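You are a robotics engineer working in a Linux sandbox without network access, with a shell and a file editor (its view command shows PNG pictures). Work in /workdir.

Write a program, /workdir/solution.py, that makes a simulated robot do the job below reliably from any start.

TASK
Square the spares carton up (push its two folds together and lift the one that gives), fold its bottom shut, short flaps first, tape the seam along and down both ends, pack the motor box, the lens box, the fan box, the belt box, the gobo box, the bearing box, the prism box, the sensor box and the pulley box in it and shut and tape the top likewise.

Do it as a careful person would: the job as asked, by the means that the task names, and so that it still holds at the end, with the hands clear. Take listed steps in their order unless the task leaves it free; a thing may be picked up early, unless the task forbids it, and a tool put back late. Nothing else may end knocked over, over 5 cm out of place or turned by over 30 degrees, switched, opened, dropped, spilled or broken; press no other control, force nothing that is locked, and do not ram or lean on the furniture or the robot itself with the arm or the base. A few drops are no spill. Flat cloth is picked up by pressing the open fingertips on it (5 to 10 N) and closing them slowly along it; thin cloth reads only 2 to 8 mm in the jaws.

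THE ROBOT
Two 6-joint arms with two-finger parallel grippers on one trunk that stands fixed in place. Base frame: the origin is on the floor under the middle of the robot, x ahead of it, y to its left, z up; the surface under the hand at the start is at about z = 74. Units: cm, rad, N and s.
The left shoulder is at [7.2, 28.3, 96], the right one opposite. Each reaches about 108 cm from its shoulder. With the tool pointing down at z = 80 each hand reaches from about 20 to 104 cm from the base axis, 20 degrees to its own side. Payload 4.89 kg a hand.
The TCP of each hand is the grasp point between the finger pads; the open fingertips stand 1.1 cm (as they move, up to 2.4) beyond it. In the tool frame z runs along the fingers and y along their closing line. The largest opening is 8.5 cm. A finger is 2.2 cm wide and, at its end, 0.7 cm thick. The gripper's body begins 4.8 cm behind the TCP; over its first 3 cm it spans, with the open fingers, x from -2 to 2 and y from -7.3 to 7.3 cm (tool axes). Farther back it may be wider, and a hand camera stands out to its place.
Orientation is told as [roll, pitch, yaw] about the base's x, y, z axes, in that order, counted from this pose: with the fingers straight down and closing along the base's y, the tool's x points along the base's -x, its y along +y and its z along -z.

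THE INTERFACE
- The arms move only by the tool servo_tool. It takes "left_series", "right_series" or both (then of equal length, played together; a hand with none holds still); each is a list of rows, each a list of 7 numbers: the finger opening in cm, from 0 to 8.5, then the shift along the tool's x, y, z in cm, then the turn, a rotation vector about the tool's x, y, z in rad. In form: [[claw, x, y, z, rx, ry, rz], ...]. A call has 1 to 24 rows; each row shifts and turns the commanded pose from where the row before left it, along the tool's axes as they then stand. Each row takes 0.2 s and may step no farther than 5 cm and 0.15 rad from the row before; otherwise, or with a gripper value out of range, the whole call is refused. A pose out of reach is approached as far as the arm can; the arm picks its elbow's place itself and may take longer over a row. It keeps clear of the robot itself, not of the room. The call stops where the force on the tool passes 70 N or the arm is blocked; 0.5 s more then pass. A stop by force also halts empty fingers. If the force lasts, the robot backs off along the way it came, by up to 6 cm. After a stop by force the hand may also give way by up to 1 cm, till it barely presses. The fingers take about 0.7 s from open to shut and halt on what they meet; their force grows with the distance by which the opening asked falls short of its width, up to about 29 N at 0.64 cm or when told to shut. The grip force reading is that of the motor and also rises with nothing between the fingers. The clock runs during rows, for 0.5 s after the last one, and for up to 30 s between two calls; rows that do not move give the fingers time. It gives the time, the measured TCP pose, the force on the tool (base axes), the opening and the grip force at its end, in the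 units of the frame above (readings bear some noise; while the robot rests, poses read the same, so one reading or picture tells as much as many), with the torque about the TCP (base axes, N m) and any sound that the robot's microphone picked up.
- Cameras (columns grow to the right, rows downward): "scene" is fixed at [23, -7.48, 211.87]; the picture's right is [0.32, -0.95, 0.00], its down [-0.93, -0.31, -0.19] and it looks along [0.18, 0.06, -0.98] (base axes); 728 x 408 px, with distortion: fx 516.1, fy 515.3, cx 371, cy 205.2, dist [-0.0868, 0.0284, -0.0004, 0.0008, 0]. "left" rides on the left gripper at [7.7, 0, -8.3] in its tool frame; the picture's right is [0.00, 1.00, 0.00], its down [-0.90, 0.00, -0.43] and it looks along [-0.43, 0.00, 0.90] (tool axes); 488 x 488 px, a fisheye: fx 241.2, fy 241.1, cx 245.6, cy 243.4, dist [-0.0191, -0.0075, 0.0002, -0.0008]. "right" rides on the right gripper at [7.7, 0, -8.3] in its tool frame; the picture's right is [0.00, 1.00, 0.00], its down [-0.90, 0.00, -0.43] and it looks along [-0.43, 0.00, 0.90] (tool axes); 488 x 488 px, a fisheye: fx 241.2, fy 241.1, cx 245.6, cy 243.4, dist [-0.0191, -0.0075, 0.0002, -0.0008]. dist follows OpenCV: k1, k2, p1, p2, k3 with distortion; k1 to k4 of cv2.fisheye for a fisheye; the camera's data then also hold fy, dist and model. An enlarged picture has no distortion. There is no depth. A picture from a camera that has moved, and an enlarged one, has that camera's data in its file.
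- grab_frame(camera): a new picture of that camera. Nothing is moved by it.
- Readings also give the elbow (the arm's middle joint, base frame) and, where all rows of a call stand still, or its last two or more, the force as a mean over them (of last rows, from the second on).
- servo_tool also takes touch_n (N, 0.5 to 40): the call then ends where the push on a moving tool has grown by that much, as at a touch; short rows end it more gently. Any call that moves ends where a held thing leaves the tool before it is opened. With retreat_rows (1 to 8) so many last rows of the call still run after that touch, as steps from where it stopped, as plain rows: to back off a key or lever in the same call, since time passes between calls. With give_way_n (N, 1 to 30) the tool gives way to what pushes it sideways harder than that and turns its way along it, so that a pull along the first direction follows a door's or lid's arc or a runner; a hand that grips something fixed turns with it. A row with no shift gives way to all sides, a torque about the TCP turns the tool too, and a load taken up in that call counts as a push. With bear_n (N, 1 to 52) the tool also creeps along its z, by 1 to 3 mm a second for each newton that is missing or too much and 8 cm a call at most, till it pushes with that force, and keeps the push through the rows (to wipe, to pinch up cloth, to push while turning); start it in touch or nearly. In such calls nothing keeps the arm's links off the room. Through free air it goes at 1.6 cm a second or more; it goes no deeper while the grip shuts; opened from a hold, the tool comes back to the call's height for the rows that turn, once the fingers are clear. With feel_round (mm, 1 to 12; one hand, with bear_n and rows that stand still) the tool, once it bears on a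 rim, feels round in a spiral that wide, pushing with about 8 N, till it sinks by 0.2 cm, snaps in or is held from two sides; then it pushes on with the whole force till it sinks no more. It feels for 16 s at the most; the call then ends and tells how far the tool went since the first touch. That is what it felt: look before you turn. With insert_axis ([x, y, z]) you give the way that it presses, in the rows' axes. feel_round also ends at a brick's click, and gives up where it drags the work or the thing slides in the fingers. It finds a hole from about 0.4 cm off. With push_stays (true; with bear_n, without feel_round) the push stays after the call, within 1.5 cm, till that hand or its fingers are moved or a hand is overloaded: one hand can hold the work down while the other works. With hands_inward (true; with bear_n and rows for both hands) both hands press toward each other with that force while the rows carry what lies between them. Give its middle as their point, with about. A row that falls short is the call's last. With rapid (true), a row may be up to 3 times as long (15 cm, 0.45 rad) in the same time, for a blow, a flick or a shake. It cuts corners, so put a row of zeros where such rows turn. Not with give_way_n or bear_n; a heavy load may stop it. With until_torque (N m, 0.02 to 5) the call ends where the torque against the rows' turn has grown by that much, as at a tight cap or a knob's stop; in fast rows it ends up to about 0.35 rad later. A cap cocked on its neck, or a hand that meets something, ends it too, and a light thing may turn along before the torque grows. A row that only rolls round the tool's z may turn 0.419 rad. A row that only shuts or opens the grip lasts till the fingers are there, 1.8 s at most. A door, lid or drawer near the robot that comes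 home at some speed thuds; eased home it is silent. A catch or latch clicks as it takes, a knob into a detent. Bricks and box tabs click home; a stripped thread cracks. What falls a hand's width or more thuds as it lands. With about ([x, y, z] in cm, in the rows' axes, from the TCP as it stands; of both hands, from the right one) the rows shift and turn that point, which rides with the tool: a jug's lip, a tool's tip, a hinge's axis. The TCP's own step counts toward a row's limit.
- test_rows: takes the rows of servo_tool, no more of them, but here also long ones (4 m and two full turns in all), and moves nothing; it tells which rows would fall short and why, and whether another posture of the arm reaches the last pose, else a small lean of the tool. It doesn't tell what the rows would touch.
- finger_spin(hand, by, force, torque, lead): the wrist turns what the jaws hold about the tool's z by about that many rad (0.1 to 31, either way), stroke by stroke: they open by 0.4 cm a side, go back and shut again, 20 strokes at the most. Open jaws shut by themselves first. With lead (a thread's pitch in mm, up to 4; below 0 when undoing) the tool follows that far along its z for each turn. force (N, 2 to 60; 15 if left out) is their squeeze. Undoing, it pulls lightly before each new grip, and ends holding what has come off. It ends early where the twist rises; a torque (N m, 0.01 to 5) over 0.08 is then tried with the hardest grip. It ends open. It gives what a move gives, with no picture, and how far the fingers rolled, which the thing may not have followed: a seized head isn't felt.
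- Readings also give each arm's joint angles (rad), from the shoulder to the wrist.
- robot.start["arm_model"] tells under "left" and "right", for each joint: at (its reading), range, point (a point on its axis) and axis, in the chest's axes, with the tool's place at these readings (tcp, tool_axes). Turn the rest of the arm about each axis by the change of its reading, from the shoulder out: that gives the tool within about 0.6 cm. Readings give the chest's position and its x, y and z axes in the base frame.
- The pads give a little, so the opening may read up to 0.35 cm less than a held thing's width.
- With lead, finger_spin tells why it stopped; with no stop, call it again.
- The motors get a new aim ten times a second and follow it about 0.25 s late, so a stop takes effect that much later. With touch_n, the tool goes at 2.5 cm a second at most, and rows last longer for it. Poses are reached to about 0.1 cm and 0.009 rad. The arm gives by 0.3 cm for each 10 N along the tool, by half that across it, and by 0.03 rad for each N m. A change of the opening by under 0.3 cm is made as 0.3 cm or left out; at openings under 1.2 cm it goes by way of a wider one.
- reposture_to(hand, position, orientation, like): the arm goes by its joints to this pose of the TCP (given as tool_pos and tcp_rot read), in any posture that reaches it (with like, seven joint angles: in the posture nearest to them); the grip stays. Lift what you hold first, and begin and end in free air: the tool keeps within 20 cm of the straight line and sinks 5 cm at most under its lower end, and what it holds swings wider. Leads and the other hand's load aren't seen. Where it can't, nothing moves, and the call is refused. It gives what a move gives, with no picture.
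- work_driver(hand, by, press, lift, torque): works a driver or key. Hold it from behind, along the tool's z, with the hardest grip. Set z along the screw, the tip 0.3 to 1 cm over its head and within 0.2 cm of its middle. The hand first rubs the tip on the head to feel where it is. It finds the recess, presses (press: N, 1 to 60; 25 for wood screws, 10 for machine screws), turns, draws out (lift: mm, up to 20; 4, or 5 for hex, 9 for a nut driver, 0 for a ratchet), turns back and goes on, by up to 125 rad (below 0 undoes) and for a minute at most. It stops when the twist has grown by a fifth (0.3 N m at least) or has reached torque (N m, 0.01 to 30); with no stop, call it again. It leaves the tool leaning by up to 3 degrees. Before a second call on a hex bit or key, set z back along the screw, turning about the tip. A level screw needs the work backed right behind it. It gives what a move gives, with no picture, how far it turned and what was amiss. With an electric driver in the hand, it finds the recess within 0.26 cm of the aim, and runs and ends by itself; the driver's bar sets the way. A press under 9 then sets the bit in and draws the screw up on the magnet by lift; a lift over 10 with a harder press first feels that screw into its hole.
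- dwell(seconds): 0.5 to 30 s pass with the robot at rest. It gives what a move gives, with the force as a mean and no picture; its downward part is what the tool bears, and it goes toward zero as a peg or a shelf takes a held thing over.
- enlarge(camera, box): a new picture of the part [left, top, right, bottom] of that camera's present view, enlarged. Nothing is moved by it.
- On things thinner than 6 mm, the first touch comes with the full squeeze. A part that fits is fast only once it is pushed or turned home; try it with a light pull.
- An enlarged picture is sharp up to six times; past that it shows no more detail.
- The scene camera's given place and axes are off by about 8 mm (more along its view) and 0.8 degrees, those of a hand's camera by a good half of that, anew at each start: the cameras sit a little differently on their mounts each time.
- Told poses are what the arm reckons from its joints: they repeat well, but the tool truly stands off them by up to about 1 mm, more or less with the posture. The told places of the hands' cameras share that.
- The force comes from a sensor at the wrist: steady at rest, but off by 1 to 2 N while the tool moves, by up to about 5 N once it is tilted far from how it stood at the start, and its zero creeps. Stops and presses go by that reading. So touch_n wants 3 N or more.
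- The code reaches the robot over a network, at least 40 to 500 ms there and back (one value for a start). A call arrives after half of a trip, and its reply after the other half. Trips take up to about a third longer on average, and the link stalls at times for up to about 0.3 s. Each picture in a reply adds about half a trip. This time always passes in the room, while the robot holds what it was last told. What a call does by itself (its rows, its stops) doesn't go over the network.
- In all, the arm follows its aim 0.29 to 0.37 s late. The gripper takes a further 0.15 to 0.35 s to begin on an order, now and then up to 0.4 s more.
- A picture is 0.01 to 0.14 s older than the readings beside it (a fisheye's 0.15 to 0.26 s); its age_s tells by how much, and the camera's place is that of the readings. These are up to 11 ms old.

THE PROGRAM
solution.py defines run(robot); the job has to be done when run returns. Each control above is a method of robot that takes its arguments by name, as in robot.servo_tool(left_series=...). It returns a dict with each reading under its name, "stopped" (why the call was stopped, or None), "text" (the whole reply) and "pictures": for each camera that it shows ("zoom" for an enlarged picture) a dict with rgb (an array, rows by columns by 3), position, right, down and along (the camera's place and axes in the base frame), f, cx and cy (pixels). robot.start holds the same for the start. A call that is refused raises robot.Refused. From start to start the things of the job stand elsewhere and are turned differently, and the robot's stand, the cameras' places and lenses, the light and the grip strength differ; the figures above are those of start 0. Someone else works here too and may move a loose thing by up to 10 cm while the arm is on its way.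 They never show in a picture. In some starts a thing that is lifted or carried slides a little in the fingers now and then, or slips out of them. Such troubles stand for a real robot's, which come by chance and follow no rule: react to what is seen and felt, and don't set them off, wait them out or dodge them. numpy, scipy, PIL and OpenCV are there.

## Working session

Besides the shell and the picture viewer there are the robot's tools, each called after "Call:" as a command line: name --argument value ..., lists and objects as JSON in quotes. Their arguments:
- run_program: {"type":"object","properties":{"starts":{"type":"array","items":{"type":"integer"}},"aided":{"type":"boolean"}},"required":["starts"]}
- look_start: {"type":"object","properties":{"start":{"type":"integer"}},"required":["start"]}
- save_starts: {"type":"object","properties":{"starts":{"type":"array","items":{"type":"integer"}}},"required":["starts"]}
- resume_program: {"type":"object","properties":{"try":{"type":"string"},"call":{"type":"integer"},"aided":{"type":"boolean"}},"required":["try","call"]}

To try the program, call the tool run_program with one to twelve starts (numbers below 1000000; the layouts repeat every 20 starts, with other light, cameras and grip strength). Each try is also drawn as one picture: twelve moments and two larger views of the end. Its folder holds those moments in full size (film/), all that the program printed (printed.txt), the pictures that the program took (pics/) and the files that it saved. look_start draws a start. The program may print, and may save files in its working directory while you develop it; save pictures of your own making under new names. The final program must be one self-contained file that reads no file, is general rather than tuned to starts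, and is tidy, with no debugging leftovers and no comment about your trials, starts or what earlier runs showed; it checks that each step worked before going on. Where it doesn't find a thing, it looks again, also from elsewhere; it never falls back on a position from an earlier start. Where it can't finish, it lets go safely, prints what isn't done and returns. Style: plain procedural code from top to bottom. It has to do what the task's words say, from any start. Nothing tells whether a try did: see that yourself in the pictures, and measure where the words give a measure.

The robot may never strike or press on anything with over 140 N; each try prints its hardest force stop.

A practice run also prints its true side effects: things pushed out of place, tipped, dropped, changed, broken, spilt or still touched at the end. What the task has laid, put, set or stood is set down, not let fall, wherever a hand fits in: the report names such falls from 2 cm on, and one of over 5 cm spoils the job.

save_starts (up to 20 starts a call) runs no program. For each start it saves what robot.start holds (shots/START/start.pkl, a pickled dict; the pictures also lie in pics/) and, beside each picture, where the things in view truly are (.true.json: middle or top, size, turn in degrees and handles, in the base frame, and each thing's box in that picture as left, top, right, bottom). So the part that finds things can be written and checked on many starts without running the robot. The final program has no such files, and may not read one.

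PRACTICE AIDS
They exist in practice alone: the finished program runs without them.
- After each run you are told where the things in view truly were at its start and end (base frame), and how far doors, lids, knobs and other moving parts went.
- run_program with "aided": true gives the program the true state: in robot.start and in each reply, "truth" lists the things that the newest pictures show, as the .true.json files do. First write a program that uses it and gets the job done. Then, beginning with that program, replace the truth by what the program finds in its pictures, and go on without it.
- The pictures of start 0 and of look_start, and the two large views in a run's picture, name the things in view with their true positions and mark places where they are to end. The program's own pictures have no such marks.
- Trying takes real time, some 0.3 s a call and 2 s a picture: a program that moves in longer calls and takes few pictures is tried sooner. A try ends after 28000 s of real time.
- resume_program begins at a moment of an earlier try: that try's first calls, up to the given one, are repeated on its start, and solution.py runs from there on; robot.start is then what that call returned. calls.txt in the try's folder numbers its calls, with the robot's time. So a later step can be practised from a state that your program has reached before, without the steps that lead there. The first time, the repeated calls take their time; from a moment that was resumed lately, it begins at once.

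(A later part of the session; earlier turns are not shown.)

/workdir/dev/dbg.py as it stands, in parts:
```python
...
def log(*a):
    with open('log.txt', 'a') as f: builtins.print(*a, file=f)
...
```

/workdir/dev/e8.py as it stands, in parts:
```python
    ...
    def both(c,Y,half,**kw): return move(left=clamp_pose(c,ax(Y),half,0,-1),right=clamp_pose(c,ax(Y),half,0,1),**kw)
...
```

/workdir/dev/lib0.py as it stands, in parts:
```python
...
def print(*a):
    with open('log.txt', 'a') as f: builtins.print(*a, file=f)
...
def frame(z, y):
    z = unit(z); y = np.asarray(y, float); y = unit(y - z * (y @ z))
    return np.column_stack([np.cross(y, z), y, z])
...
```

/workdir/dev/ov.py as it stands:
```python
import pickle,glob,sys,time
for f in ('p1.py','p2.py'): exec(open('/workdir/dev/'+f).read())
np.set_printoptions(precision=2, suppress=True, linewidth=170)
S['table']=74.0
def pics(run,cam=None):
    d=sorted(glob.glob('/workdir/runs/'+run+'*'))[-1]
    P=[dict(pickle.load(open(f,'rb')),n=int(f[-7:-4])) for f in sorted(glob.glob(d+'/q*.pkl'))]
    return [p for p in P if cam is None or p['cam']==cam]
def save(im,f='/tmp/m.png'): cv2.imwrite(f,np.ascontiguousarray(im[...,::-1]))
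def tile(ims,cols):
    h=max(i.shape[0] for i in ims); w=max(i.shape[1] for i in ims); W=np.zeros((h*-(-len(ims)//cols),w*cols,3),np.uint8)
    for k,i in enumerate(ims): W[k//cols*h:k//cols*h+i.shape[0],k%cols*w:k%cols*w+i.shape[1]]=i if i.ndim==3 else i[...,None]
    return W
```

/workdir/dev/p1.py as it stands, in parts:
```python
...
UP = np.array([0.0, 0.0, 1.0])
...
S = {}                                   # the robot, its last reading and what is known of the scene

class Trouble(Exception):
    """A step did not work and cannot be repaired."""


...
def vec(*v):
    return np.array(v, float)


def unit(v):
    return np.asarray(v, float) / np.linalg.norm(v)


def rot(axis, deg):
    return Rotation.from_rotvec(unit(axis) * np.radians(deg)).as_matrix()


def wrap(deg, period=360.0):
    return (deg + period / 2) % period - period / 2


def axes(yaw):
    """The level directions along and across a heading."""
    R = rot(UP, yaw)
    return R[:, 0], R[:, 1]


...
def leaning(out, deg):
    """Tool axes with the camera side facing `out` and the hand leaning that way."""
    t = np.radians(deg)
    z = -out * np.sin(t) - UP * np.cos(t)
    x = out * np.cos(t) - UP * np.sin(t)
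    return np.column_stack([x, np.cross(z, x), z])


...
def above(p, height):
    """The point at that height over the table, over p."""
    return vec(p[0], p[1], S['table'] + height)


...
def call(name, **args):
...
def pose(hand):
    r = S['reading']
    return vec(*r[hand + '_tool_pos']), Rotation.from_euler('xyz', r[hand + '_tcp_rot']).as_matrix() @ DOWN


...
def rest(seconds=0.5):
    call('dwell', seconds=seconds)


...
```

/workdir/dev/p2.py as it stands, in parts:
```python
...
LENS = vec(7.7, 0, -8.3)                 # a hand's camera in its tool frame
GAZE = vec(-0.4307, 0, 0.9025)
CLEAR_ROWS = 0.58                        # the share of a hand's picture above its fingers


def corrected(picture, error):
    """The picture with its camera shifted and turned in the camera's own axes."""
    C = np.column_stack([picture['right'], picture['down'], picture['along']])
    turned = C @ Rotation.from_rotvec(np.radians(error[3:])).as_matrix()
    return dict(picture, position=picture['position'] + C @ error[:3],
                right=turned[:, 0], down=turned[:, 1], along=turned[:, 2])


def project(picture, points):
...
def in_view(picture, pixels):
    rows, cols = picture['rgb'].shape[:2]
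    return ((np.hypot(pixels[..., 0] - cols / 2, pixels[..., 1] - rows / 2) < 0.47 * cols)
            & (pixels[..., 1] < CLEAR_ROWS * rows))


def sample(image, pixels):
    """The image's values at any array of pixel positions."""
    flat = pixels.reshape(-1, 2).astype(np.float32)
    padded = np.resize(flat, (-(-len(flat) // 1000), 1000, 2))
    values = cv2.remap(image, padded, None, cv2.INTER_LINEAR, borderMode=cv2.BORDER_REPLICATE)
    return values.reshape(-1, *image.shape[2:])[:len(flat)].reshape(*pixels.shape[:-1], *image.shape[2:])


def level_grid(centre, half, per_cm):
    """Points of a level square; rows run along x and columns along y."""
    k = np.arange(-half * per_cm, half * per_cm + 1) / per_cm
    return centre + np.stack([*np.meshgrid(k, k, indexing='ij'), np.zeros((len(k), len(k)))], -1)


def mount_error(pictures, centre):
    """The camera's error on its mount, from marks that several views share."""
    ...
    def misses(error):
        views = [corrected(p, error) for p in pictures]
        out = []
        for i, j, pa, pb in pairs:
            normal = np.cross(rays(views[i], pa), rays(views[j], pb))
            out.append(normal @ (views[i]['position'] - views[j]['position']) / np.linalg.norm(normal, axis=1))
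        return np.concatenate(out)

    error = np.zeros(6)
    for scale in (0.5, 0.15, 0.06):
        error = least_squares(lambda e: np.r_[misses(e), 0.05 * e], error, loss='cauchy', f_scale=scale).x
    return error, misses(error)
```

View /tmp/m.png

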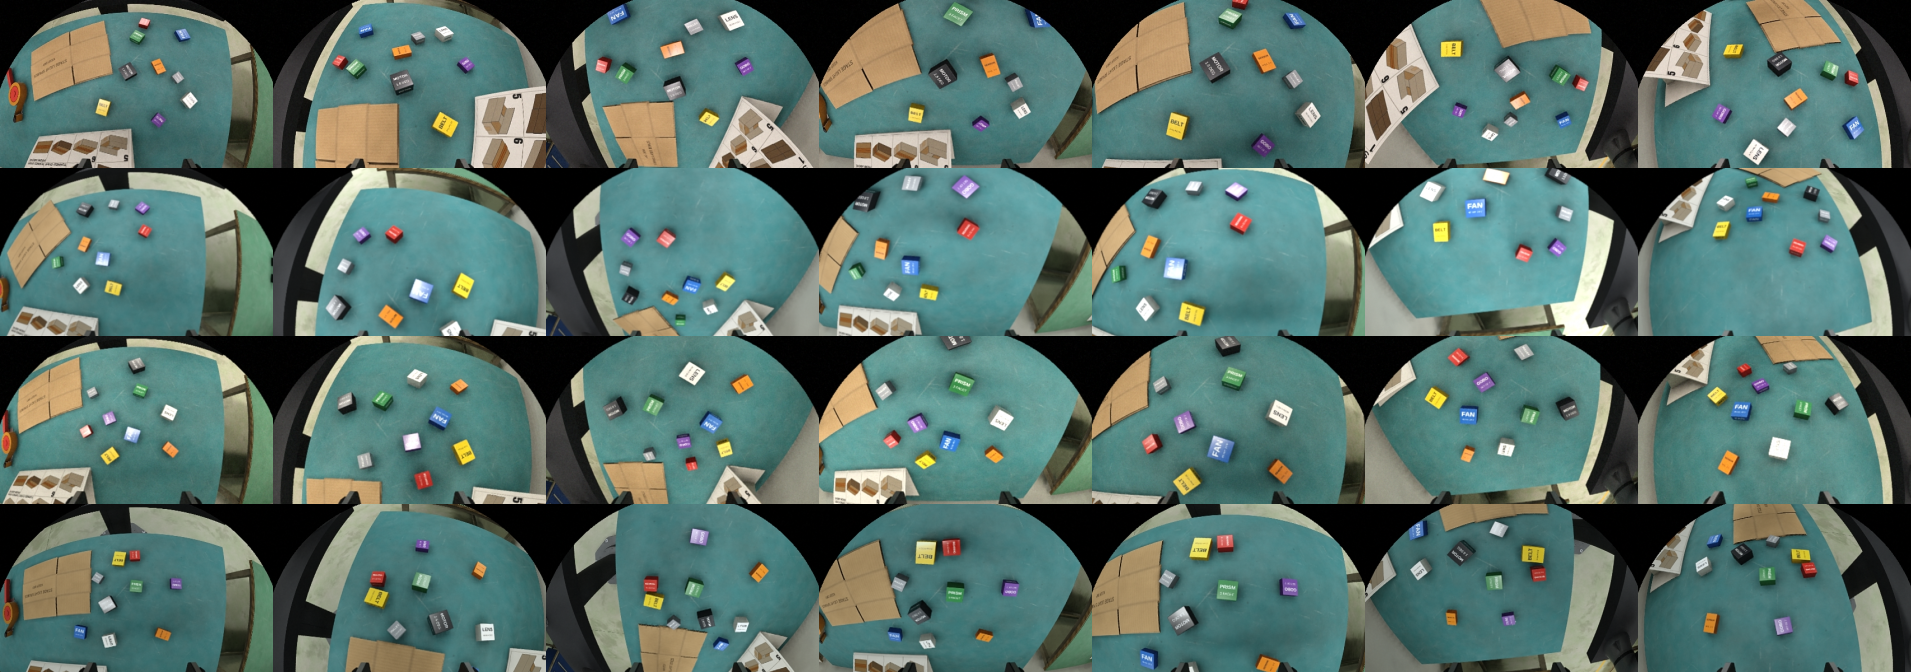

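```bash
cd /workdir/dev; python3 - <<'EOF'
s=open('p2.py').read()
s=s.replace("""    error = np.zeros(6)
    for scale in (0.5, 0.15, 0.06):
        error = least_squares(lambda e: np.r_[misses(e), 0.05 * e], error, loss='cauchy', f_scale=scale).x
    return error, misses(error)
""","""    error = np.zeros(6)
    for scale in (0.5, 0.15, 0.06):
        error = least_squares(lambda e: np.r_[misses(e), np.repeat(0.04 * e, 12)], error, loss='cauchy', f_scale=scale).x
    return error, int((np.abs(misses(error)) < 0.1).sum())


def tones(rgb):
    \"\"\"Log ratios red/green and blue/green, which shadows hardly change.\"\"\"
    logs = np.log(np.asarray(rgb, np.float32) + 8)
    return logs[..., [0, 2]] - logs[..., 1:2]


def ramp(values, zero, one):
    return np.clip((values - zero) / (one - zero), 0, 1).astype(np.float32)


def prepared(picture, hand):
    \"\"\"The picture with its true pose and with maps of bare table, cardboard and red.\"\"\"
    smooth = cv2.GaussianBlur(picture['rgb'].astype(np.float32), (0, 0), 0.6)
    red, blue = np.moveaxis(tones(smooth), -1, 0)
    table_red, table_blue = S['table tone'][hand]
    blue = blue - table_blue
    return dict(corrected(picture, S['mount'][hand]), smooth=smooth,
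                bare=ramp(red / table_red, 0.3, 0.6) * ramp(np.abs(blue), 0.3, 0.18),
                card=ramp(red - blue, 0.6 * table_red + 0.05, 0.3),
                red=ramp(red + blue, 0.15, 0.55))


def photo(hand):
    if S['moved']:
        rest()
    return call('grab_frame', camera=hand)['pictures'][hand]


def view(hand):
    return prepared(photo(hand), hand)


def viewpoint(at, yaw, lean, distance):
    \"\"\"The hand's pose that has its camera that far from a point and the point clear of the fingers.\"\"\"
    R = leaning(-axes(yaw)[0], lean)
    return at - R[:, 2] * distance - R @ LENS, R


# ---------------------------------------------------------------- finding things

def placed(points, poses):
    \"\"\"Points of a thing's own frame (z over the table) for each of its poses (x, y, yaw).\"\"\"
    poses = np.asarray(poses, float)[..., None, :]
    c, s = np.cos(np.radians(poses[..., 2])), np.sin(np.radians(poses[..., 2]))
    x, y, z = np.asarray(points, float).T
    return np.stack([poses[..., 0] + c * x - s * y, poses[..., 1] + s * x + c * y, S['table'] + z + 0 * c], -1)


def own_frame(points, at):
    \"\"\"The inverse of `placed`, for one pose.\"\"\"
    return (points - above(at, 0)) @ rot(UP, at[2])


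def fit(views, layer, outlines, guess, reach, swing, coarsest=2.0):
    \"\"\"The pose whose outlines best part a map's inside from its outside, and that contrast.

    Each view has an outline of points and outward normals in the thing's own frame.\"\"\"
    radius = max(np.linalg.norm(points[:, :2], axis=1).max() for points, _ in outlines)
    step, best = min(coarsest, reach / 3), np.array(guess, float)
    while True:
        turn = min(np.degrees(step / radius), swing / 2)
        moves = np.arange(-round(reach / step), round(reach / step) + 1) * step
        turns = np.arange(-round(swing / turn), round(swing / turn) + 1) * turn
        poses = best + np.stack(np.meshgrid(moves, moves, turns), -1).reshape(-1, 3)
        total, count = 0, 0
        for v, (points, normals) in zip(views, outlines):
            inner, outer = (project(v, placed(points + side * max(0.75 * step, 0.18) * normals, poses)) for side in (-1, 1))
            contrast = sample(v[layer], inner) - sample(v[layer], outer)
            if contrast.ndim == 3:
                contrast = np.tanh(np.linalg.norm(contrast, axis=-1) / 60)
            seen = in_view(v, inner) & in_view(v, outer)
            total, count = total + (contrast * seen).sum(1), count + seen.sum(1)
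        scores = total / np.maximum(count, max(0.6 * count.max(), 1))
        best = poses[scores.argmax()]
        if step < 0.07:
            return best, float(scores.max())
        reach, swing, step = 1.5 * step, 1.5 * turn, step / 2


def edge(a, b, normal, count):
    t = np.linspace(0.08, 0.92, count)[:, None]
    return vec(*a) * (1 - t) + vec(*b) * t, np.tile(unit(normal), (count, 1))


def joined(edges):
    return tuple(np.concatenate(part) for part in zip(*edges))


def rectangle(length, width, z, count=6):
    x, y = length / 2, width / 2
    return joined([edge((s * x, -y, z), (s * x, y, z), (s, 0, 0), count) for s in (-1, 1)]
                  + [edge((-x, s * y, z), (x, s * y, z), (0, s, 0), count) for s in (-1, 1)])


def silhouette(v, at, corners, count=7):
    \"\"\"The outline of a block's eight corners (indexed [x][y][z]) as a view shows it.\"\"\"
    eye, middle = own_frame(v['position'], at), corners.mean((0, 1, 2))
    edges = []
    for axis in range(3):
        for a, b in np.moveaxis(corners, axis, 2).reshape(4, 2, 3):
            normal = unit(np.cross(b - a, a - eye))
            normal *= np.sign(normal @ (a - middle))
            if ((corners - a) @ normal).max() < 1e-3:
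                edges.append(edge(a, b, normal, count))
    return joined(edges)


def block(length, width, low, high, shift=0.0):
    return np.array([[[(x, y + shift, z) for z in (low, high)] for y in (-width / 2, width / 2)]
                     for x in (-length / 2, length / 2)])


def find_flat(views, guess, reach, swing):
    \"\"\"The flat carton's middle, headed toward the end where its long wall lies on top.\"\"\"
    at, _ = fit(views[:2], 'card', [rectangle(FLAT_LENGTH, TUBE, 0.8)] * 2, guess, reach, swing)
    corners = block(FLAT_LENGTH, TUBE, 0.0, 1.0)
    at, score = fit(views, 'card', [silhouette(v, at, corners) for v in views], at, 1.2, 4)
    if score < 0.4:
        return None
    darkness = []
    for side in (-1, 1):
        slots = np.array([(side * 3.5 + dx, y, 1.0) for y in (-11, -9, -7, 7, 9, 11) for dx in np.linspace(-1, 1, 17)])
        pixels = [project(v, placed(slots, at)).reshape(6, 17, 2) for v in views]
        lines = np.concatenate([sample(v['smooth'], p)[..., 0][in_view(v, p).all(1)] for v, p in zip(views, pixels)])
        darkness.append(np.mean(1 - lines.min(1) / lines.max(1)))
    return vec(at[0], at[1], wrap(at[2] + 180 * np.argmax(darkness)))


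def find_gun(views, guess, reach, swing):
    \"\"\"The pose of the tape gun as it lies on its side, from its red hub and handle.\"\"\"
    round_it = np.array([axes(a)[0] for a in range(0, 360, 24)])
    outline = joined([(HUB + 3.8 * round_it, round_it)]
                     + [edge((-15.3, -1.6 + 1.1 * s, 3.9), (-3, -1.6 + 1.1 * s, 3.9), (0, s, 0), 8) for s in (-1, 1)])
    at, _ = fit(views[:1], 'red', [outline], guess, reach, swing, 1.3)
    at, score = fit(views, 'red', [outline] * len(views), at, 1.2, 6)
    return at if score > 0.35 else None


def table_map(views):
    \"\"\"For each cell of the map, whether some view shows bare table there, and how many views hold it.\"\"\"
    cells = above(MAP_MIDDLE, 0.8) + MAP
    bare, seen = np.zeros(MAP.shape[:2], bool), np.zeros(MAP.shape[:2], int)
    for v in views:
        pixels, d = project(v, cells), cells - v['position']
        good = in_view(v, pixels) & (np.hypot(d[..., 0], d[..., 1]) < -1.5 * d[..., 2])
        bare |= good & (sample(v['bare'], pixels) > 0.6)
        seen += good
    return bare, seen


def room(mask):
    \"\"\"The distance in cm from each cell to the edge of a mask.\"\"\"
    return cv2.distanceTransform(mask.astype(np.uint8), cv2.DIST_L2, 5) / MAP_PER_CM


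def under(at, length, width):
    \"\"\"The map's cells under a rectangle.\"\"\"
    local = np.abs(own_frame(above(MAP_MIDDLE, 0) + MAP, at))
    return (local[..., 0] < length / 2) & (local[..., 1] < width / 2)


def colour_at(views, points):
    \"\"\"The mean colour of the points in the views that have the least glare there.\"\"\"
    colours = np.array([np.median(sample(v['smooth'], p), axis=0)
                        for v in views for p in [project(v, points)] if in_view(v, p).all()])
    if not len(colours):
        return None
    return colours[np.argsort(colours.min(1))[:(len(colours) + 1) // 2]].mean(0)


def colour_gap(colour, name):
    \"\"\"How far a colour is from a box's, under some light and glare.\"\"\"
    light, glare = np.meshgrid(np.geomspace(0.5, 2, 15), np.linspace(0, 0.15, 7))
    tried = 255 * np.minimum(light[..., None] * ((vec(*BOXES[name][1]) / 255) ** 2.2 + glare[..., None]), 1) ** (1 / 2.2)
    return float((np.linalg.norm(tried - colour, axis=-1) + 80 * glare + 12 * np.abs(np.log(light))).min())


def find_boxes(views, names, hidden):
    \"\"\"Where the named boxes stand on the table, outside the hidden cells: name -> (pose, size).\"\"\"
    bare, seen = table_map(views)
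    taken = ~bare & ~hidden
    depth = room(taken)
    wide = room(depth < 4.2) < 5.5
    depth[wide | (seen < 1)] = 0
    spots = []
    while depth.max() > 1.1 and len(spots) < 20:
        cell = np.unravel_index(depth.argmax(), depth.shape)
        centre, radius = above(MAP_MIDDLE, 2.4) + MAP[cell], depth[cell]
        depth[np.linalg.norm(MAP - MAP[cell], axis=-1) < radius + 1.4] = 0
        colour = colour_at(views, level_grid(centre, 1.2, 2.5).reshape(-1, 3))
        if colour is not None:
            spots.append((centre, radius, colour))
    if not spots:
        return {}
    cost = np.array([[colour_gap(colour, n) + 25 * abs(radius - 0.15 - min(BOXES[n][0][:2]) / 2)
                      for _, radius, colour in spots] for n in names])
    found = {}
    for i, j in zip(*linear_sum_assignment(np.minimum(cost, 110))):
        steepest = sorted(views, key=lambda v: unit(spots[j][0] - v['position'])[2])
        close = [v for v in steepest if in_view(v, project(v, spots[j][0]))][:3]
        box = fit_box(close, names[i], spots[j][0], 1.0)
        if cost[i, j] < 110 and box:
            found[names[i]] = box
    return found


def fit_box(views, name, near, reach, base=0.0):
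    \"\"\"A box's pose and its size as it stands, from the edges of its upper face.\"\"\"
    w, d, h = BOXES[name][0]
    fits = [(*fit(views, 'smooth', [rectangle(size[0], size[1], base + size[2])] * len(views),
                  vec(near[0], near[1], 0), reach, 45 if size[0] == size[1] else 90, 0.4), size)
            for size in sorted({(w, d, h), (w, h, d), (d, h, w)})]
    at, score, size = max(fits, key=lambda f: f[1] + 0.08 * (f[2] == (w, d, h)))
    return (at, size) if score > 0.5 else None
""")
s=s.replace("""CLEAR_ROWS = 0.58                        # the share of a hand's picture above its fingers
""","""CLEAR_ROWS = 0.58                        # the share of a hand's picture above its fingers
MAP_MIDDLE, MAP_PER_CM = vec(55, -15), 3
MAP = np.stack(np.meshgrid(np.arange(-40, 40, 1 / MAP_PER_CM), np.arange(-65, 65, 1 / MAP_PER_CM), [0.0],
                           indexing='ij'), -1)[:, :, 0]
""").replace("GAZE = vec(-0.4307, 0, 0.9025)\n","")
open('p2.py','w').write(s)
s=open('p1.py').read()
s=s.replace("""

class Trouble""","""
# The carton, in cm: inner length and width, the walls' height, the flaps' depth, the card's thickness.
LENGTH, WIDTH, WALL, FLAP, CARD = 22.0, 15.0, 9.6, 7.5, 0.35
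FLAT_LENGTH, TUBE = LENGTH + WIDTH, WALL + 2 * FLAP

# The boxes in the order of packing: size and colour.
BOXES = {
    'motor': ((4.6, 4.6, 3.6), (45, 45, 47)),
    'lens': ((4.2, 4.2, 3.2), (225, 225, 222)),
    'fan': ((4.5, 4.5, 2.4), (50, 100, 190)),
    'belt': ((4.0, 5.2, 2.2), (230, 200, 55)),
    'gobo': ((3.8, 3.8, 2.0), (125, 75, 170)),
    'bearing': ((3.4, 3.4, 2.8), (195, 48, 45)),
    'prism': ((4.0, 4.0, 3.0), (60, 145, 78)),
    'sensor': ((3.2, 5.0, 2.0), (230, 130, 45)),
    'pulley': ((3.2, 3.2, 2.6), (140, 143, 148)),
}

# The tape gun's own frame has x toward its nose and y toward its roll.
HUB = np.array([4.0, 0.85, 5.8])


class Trouble""",1)
open('p1.py','w').write(s)
EOF
cat >> ov.py <<'EOF'
def survey_views(run):
    S['mount']={}; S['table tone']={}; V={}; T={}
    for h,c in (('left',(52,10,75)),('right',(52,-40,75))):
        P=pics(run,h)[:7]; S['mount'][h]=mount_error(P,vec(*c))[0]
        S['table tone'][h]=np.median(tones(sample(P[0]['rgb'],project(P[0],level_grid(vec(52,22 if h=='left' else -62,74),16,1)))).reshape(-1,2),axis=0)
        V[h]=[prepared(p,h) for p in P]
        for p in P: T.update(p['truth'])
    return V,T
EOF
cat > o3.py <<'EOF'
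exec(open('ov.py').read())
import json
ims=[]
for run in ['040_start%d'%s for s in (27,31,36,29)]+['039_start5','039_start17']:
    V,T=survey_views(run); print(run,S['table tone'])
    t=time.time(); both=[V['left'][0],V['right'][0]]+V['left'][1:]+V['right'][1:]
    f=find_flat(both,vec(50,-20,-60),24,90); t1=time.time()
    w=T['spares carton back wall']['centre']; ya=T['spares carton inside']['yaw']; tr=vec(*w)-axes(ya)[0]*7.5
    g=find_gun(V['right'],vec(54,-55,0),20,60); t2=time.time(); G=T['red tape gun']
    print('  flat',f-vec(tr[0],tr[1],ya),'gun',g-vec(*G['centre'][:2],G['yaw']),'%.1f %.1f'%(t1-t,t2-t1))
    B=find_boxes(both,list(BOXES),under(f,38,25.6)); 
    print('  ',' '.join('%s %s%s'%(n[:3],np.r_[a[:2]-T[n+' box']['centre'][:2],wrap(a[2]-T[n+' box']['yaw'],90)].round(1),'' if sz==BOXES[n][0] else 'SIDE') for n,(a,sz) in B.items()),len(B),'%.1f'%(time.time()-t2))
    print('  ',[ (n[:3],*colour_at(V['left'],level_grid(vec(*T[n+' box']['centre'])+UP*BOXES[n][0][2]/2,1.2,2.5).reshape(-1,3)).astype(int).tolist()) for n in BOXES])
    bare,seen=table_map(both); v=V['right'][0]
    ims+=[cv2.resize(np.dstack([bare*255,seen*18,bare*255]).astype(np.uint8)[::-1,::-1],(488,300)),v['rgb'][:300],(np.dstack([v['red'],v['card'],v['bare']])*255).astype(np.uint8)[:300]]
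save(cv2.resize(tile(ims,6),None,fx=.66,fy=.66,interpolation=cv2.INTER_AREA))
EOF
python3 o3.py
```

```text
040_start27 {'left': array([-0.39, -0.01], dtype=float32), 'right': array([-0.42,  0.  ], dtype=float32)}
  flat [ 0.04  0.26 -0.43] gun [-0.2  -0.3  -0.16] 0.3 0.2
   mot [ 0.1  0.  -0. ] len [ 0.1 -0.1 -0.6] fan [ 0.2 -0.   0.4] bel [-0.1  0.   0.7] gob [-0.  -0.  -0.4] bea [ 0.3  0.1 -0.4] pri [ 23.1 -55.8  41.1] sen [0.1 0.1 0.1] pul [ 0.1 -0.1 -0. ] 9 0.6
   [('mot', 85, 83, 85), ('len', 227, 222, 217), ('fan', 93, 143, 213), ('bel', 239, 205, 59), ('gob', 118, 74, 149), ('bea', 236, 125, 118), ('pri', 111, 166, 118), ('sen', 240, 149, 59), ('pul', 176, 175, 176)]
040_start31 {'left': array([-0.44,  0.01], dtype=float32), 'right': array([-0.45,  0.01], dtype=float32)}Traceback (most recent call last):
  File "/workdir/dev/o3.py", line 10, in <module>
    print('  flat',f-vec(tr[0],tr[1],ya),'gun',g-vec(*G['centre'][:2],G['yaw']),'%.1f %.1f'%(t1-t,t2-t1))
                                               ~^~~~~~~~~~~~~~~~~~~~~~~~~~~~~~~
TypeError: unsupported operand type(s) for -: 'NoneType' and 'float'
```

View /tmp/m.png

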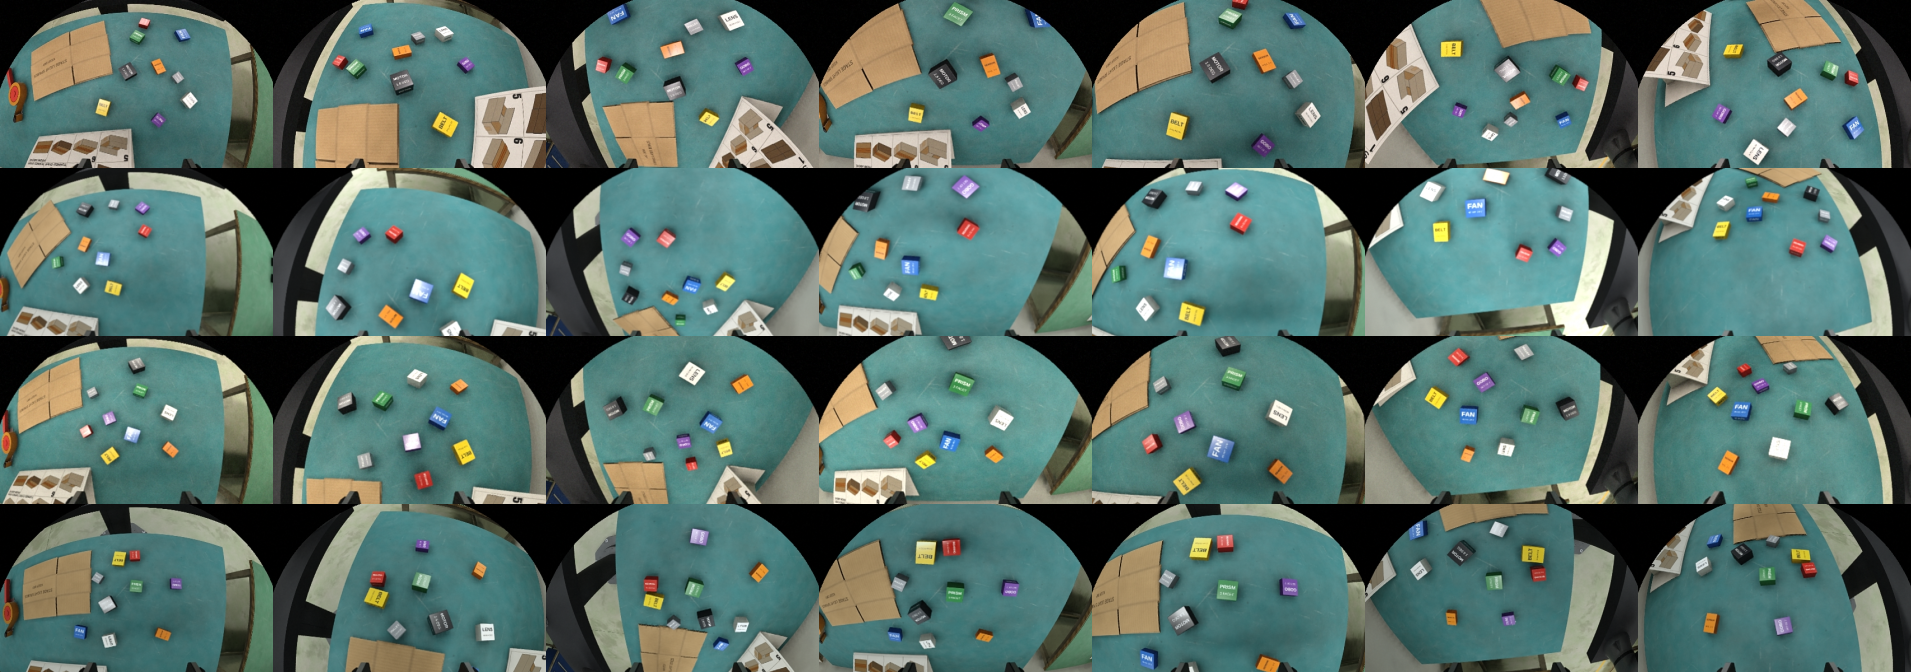

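```bash
cd /workdir/dev; sed -i "s/'gun',g-vec(\*G\['centre'\]\[:2\],G\['yaw'\])/'gun',g if g is None else g-vec(*G['centre'][:2],G['yaw'])/" o3.py; rm /tmp/m.png; python3 o3.py
```

```text
040_start27 {'left': array([-0.39, -0.01], dtype=float32), 'right': array([-0.42,  0.  ], dtype=float32)}
  flat [ 0.04  0.26 -0.43] gun [-0.2  -0.3  -0.16] 0.3 0.2
   mot [ 0.1  0.  -0. ] len [ 0.1 -0.1 -0.6] fan [ 0.2 -0.   0.4] bel [-0.1  0.   0.7] gob [-0.  -0.  -0.4] bea [ 0.3  0.1 -0.4] pri [ 23.1 -55.8  41.1] sen [0.1 0.1 0.1] pul [ 0.1 -0.1 -0. ] 9 0.6
   [('mot', 85, 83, 85), ('len', 227, 222, 217), ('fan', 93, 143, 213), ('bel', 239, 205, 59), ('gob', 118, 74, 149), ('bea', 236, 125, 118), ('pri', 111, 166, 118), ('sen', 240, 149, 59), ('pul', 176, 175, 176)]
040_start31 {'left': array([-0.44,  0.01], dtype=float32), 'right': array([-0.45,  0.01], dtype=float32)}
  flat [-0.14  0.23 -0.27] gun None 0.2 0.2
   len [ 0.  -0.1  0. ] fan [-0.1  0.  -0.4] bel [-0.1 -0.1  0.3] gob [ 0.1  0.1 -0.4] pri [-20.   11.7 -39.4]SIDE sen [-0.  -0.   0.1] pul [0.  0.  0.9] 7 0.6
   [('mot', 92, 96, 99), ('len', 243, 245, 244), ('fan', 119, 175, 243), ('bel', 249, 236, 72), ('gob', 168, 133, 215), ('bea', 232, 90, 81), ('pri', 108, 185, 128), ('sen', 246, 158, 55), ('pul', 193, 200, 206)]
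040_start36 {'left': array([-0.41, -0.04], dtype=float32), 'right': array([-0.43,  0.04], dtype=float32)}Traceback (most recent call last):
  File "/workdir/dev/o3.py", line 10, in <module>
    print('  flat',f-vec(tr[0],tr[1],ya),'gun',g if g is None else g-vec(*G['centre'][:2],G['yaw']),'%.1f %.1f'%(t1-t,t2-t1))
                   ~^~~~~~~~~~~~~~~~~~~~
TypeError: unsupported operand type(s) for -: 'NoneType' and 'float'
```

View /tmp/m.png

```text
The path /tmp/m.png does not exist. Please provide a valid path.
```

```bash
cd /workdir/dev; cat > o4.py <<'EOF'
exec(open('ov.py').read())
ims=[]
for run in ['040_start%d'%s for s in (27,31,36,29)]:
    V,T=survey_views(run); both=V['left']+V['right']
    bare,seen=table_map(both)
    ims+=[cv2.resize(np.dstack([bare*255,seen*18,bare*255]).astype(np.uint8)[::-1,::-1],(488,300))]
    for v in (V['right'][0],V['left'][0]): ims+=[v['rgb'][:300],(np.dstack([v['red'],v['card'],v['bare']])*255).astype(np.uint8)[:300]]
save(cv2.resize(tile(ims,5),None,fx=.8,fy=.8,interpolation=cv2.INTER_AREA))
EOF
python3 o4.py
```

```text
(no output)
```

View /tmp/m.png

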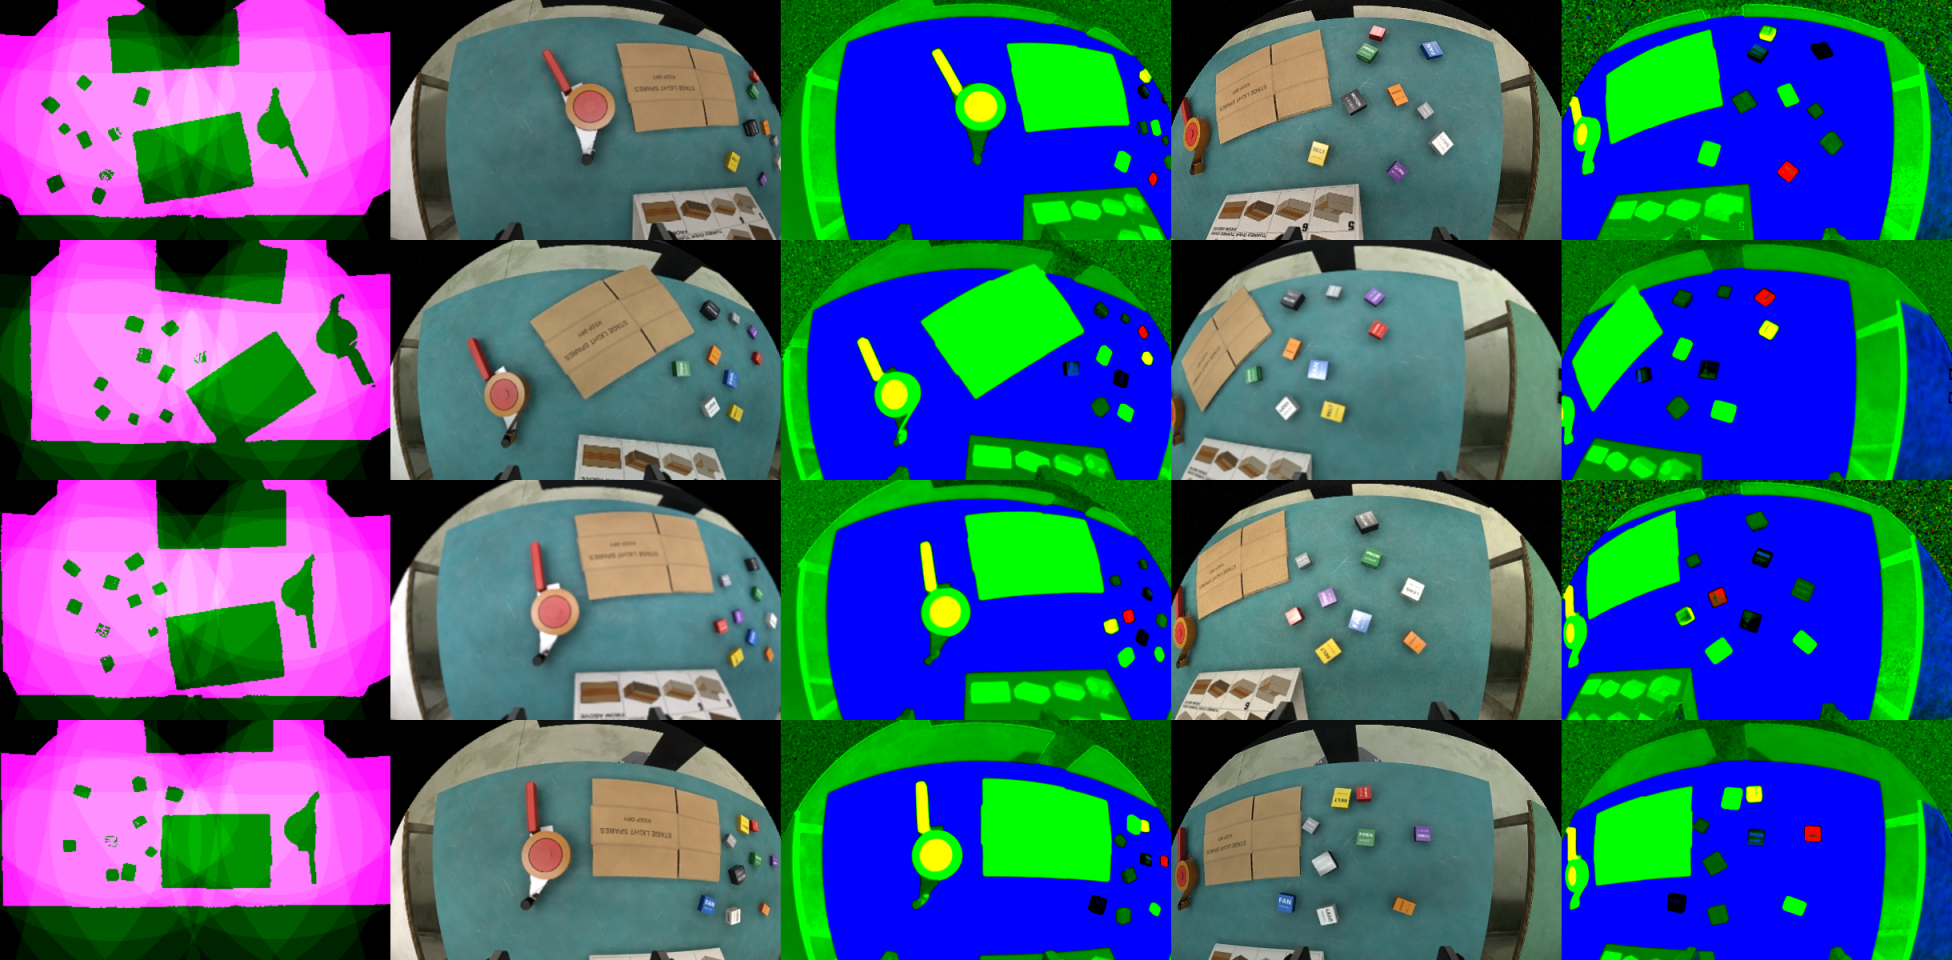

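```bash
cd /workdir/dev; python3 - <<'EOF'
s=open('p2.py').read()
s=s.replace("ramp(red / table_red, 0.3, 0.6) * ramp(np.abs(blue), 0.3, 0.18)","ramp(red / table_red, 0.4, 0.7) * ramp(np.abs(blue), 0.17, 0.09)")
s=s.replace("bare, seen = np.zeros(MAP.shape[:2], bool), np.zeros(MAP.shape[:2], int)","bare, seen = np.zeros((2, *MAP.shape[:2]), int)")
s=s.replace("bare |= good &","bare += good &").replace("    return bare, seen\n","    return bare > 0.2 * seen, seen\n")
open('p2.py','w').write(s)
EOF
python3 - <<'EOF'
exec(open('ov.py').read())
V,T=survey_views('040_start36'); both=[V['left'][0],V['right'][0]]+V['left'][1:]+V['right'][1:]
at,sc=fit(both[:2], 'card', [rectangle(FLAT_LENGTH, TUBE, 0.8)] * 2, vec(50,-20,-60),24,90); print(at,sc)
c=block(FLAT_LENGTH, TUBE, 0.0, 1.0); print([len(silhouette(v,at,c)[0]) for v in both]); print(fit(both,'card',[silhouette(v,at,c) for v in both],at,1.2,4))
V,T=survey_views('040_start31'); views=V['right']
round_it = np.array([axes(a)[0] for a in range(0, 360, 24)])
outline = joined([(HUB + 3.8 * round_it, round_it)]+ [edge((-15.3, -1.6 + 1.1 * s, 3.9), (-3, -1.6 + 1.1 * s, 3.9), (0, s, 0), 8) for s in (-1, 1)])
at,sc=fit(views[:1], 'red', [outline], vec(54,-55,0),20,60, 1.3); print(at,sc); print(fit(views,'red',[outline]*7,at,1.2,6))
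v=views[0]; G=T['red tape gun']; a=vec(*G['centre'][:2],G['yaw'])
ims=[]
for z in (5.8,4.4):
  g=level_grid(vec(0,0,z),17,20); im=sample(v['rgb'],project(v,placed(g.reshape(-1,3),a))).reshape(*g.shape[:2],3).transpose(1,0,2)[200:500].copy()
  for p in outline[0]: cv2.circle(im,(int((p[0]+17)*20),int((p[1]+17)*20-200)),2,(0,255,0),-1)
  ims.append(im)
save(tile(ims,2))
EOF
```

```text
[ 39.75 -25.25 -81.46] 0.4846444266183036
[42, 42, 42, 42, 42, 42, 42, 42, 42, 28, 28, 42, 42, 42]
(array([ 39.6 , -25.5 , -81.33]), 0.35800032182173297)
[ 59.32 -63.57  26.2 ] 0.38240777292559225
(array([ 58.97, -63.62,  27.19]), 0.31442479389469796)
```

View /tmp/m.png

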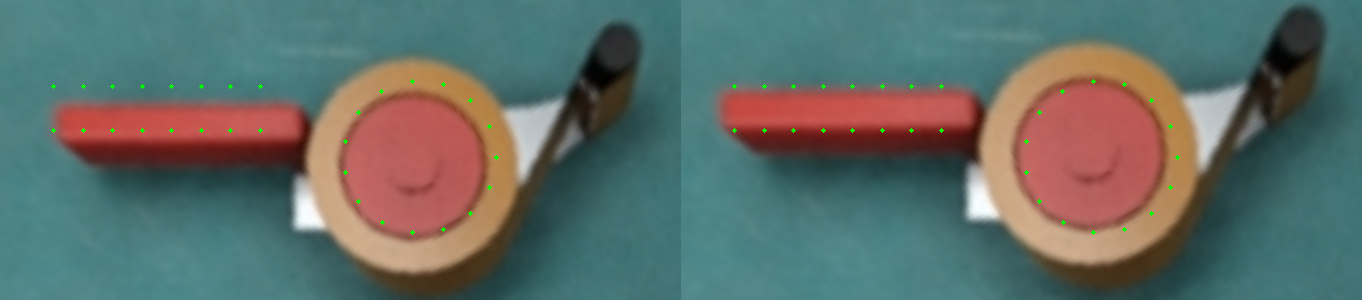

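```bash
cd /workdir/dev; python3 - <<'EOF'
exec(open('ov.py').read())
ims=[]
for run in ('040_start27','040_start29','040_start36'):
  V,T=survey_views(run); G=T['red tape gun']; a=vec(*G['centre'][:2],G['yaw'])
  for z in (5.4,4.4):
    g=level_grid(vec(0,0,z),17,26); acc=0;n=0
    for v in V['right']:
        px=project(v,placed(g.reshape(-1,3),a)); m=in_view(v,px)[:,None]; acc=acc+sample(v['rgb'],px)*m.astype(float); n=n+m
    im=(acc/np.maximum(n,1)).astype(np.uint8).reshape(*g.shape[:2],3).transpose(1,0,2)[260:624].copy()
    P=lambda x,y:(int((x+17)*26),int((y+17)*26-260))
    cv2.circle(im,P(4,.85),int(3.5*26),(0,255,0),1); cv2.circle(im,P(14.15,-5.05),int(1.25*26),(0,255,0),1); cv2.rectangle(im,P(-15.35,-2.7),P(-2.2,-0.5),(0,255,0),1)
    ims.append(im)
save(tile(ims,2))
EOF
```

```text
(no output)
```

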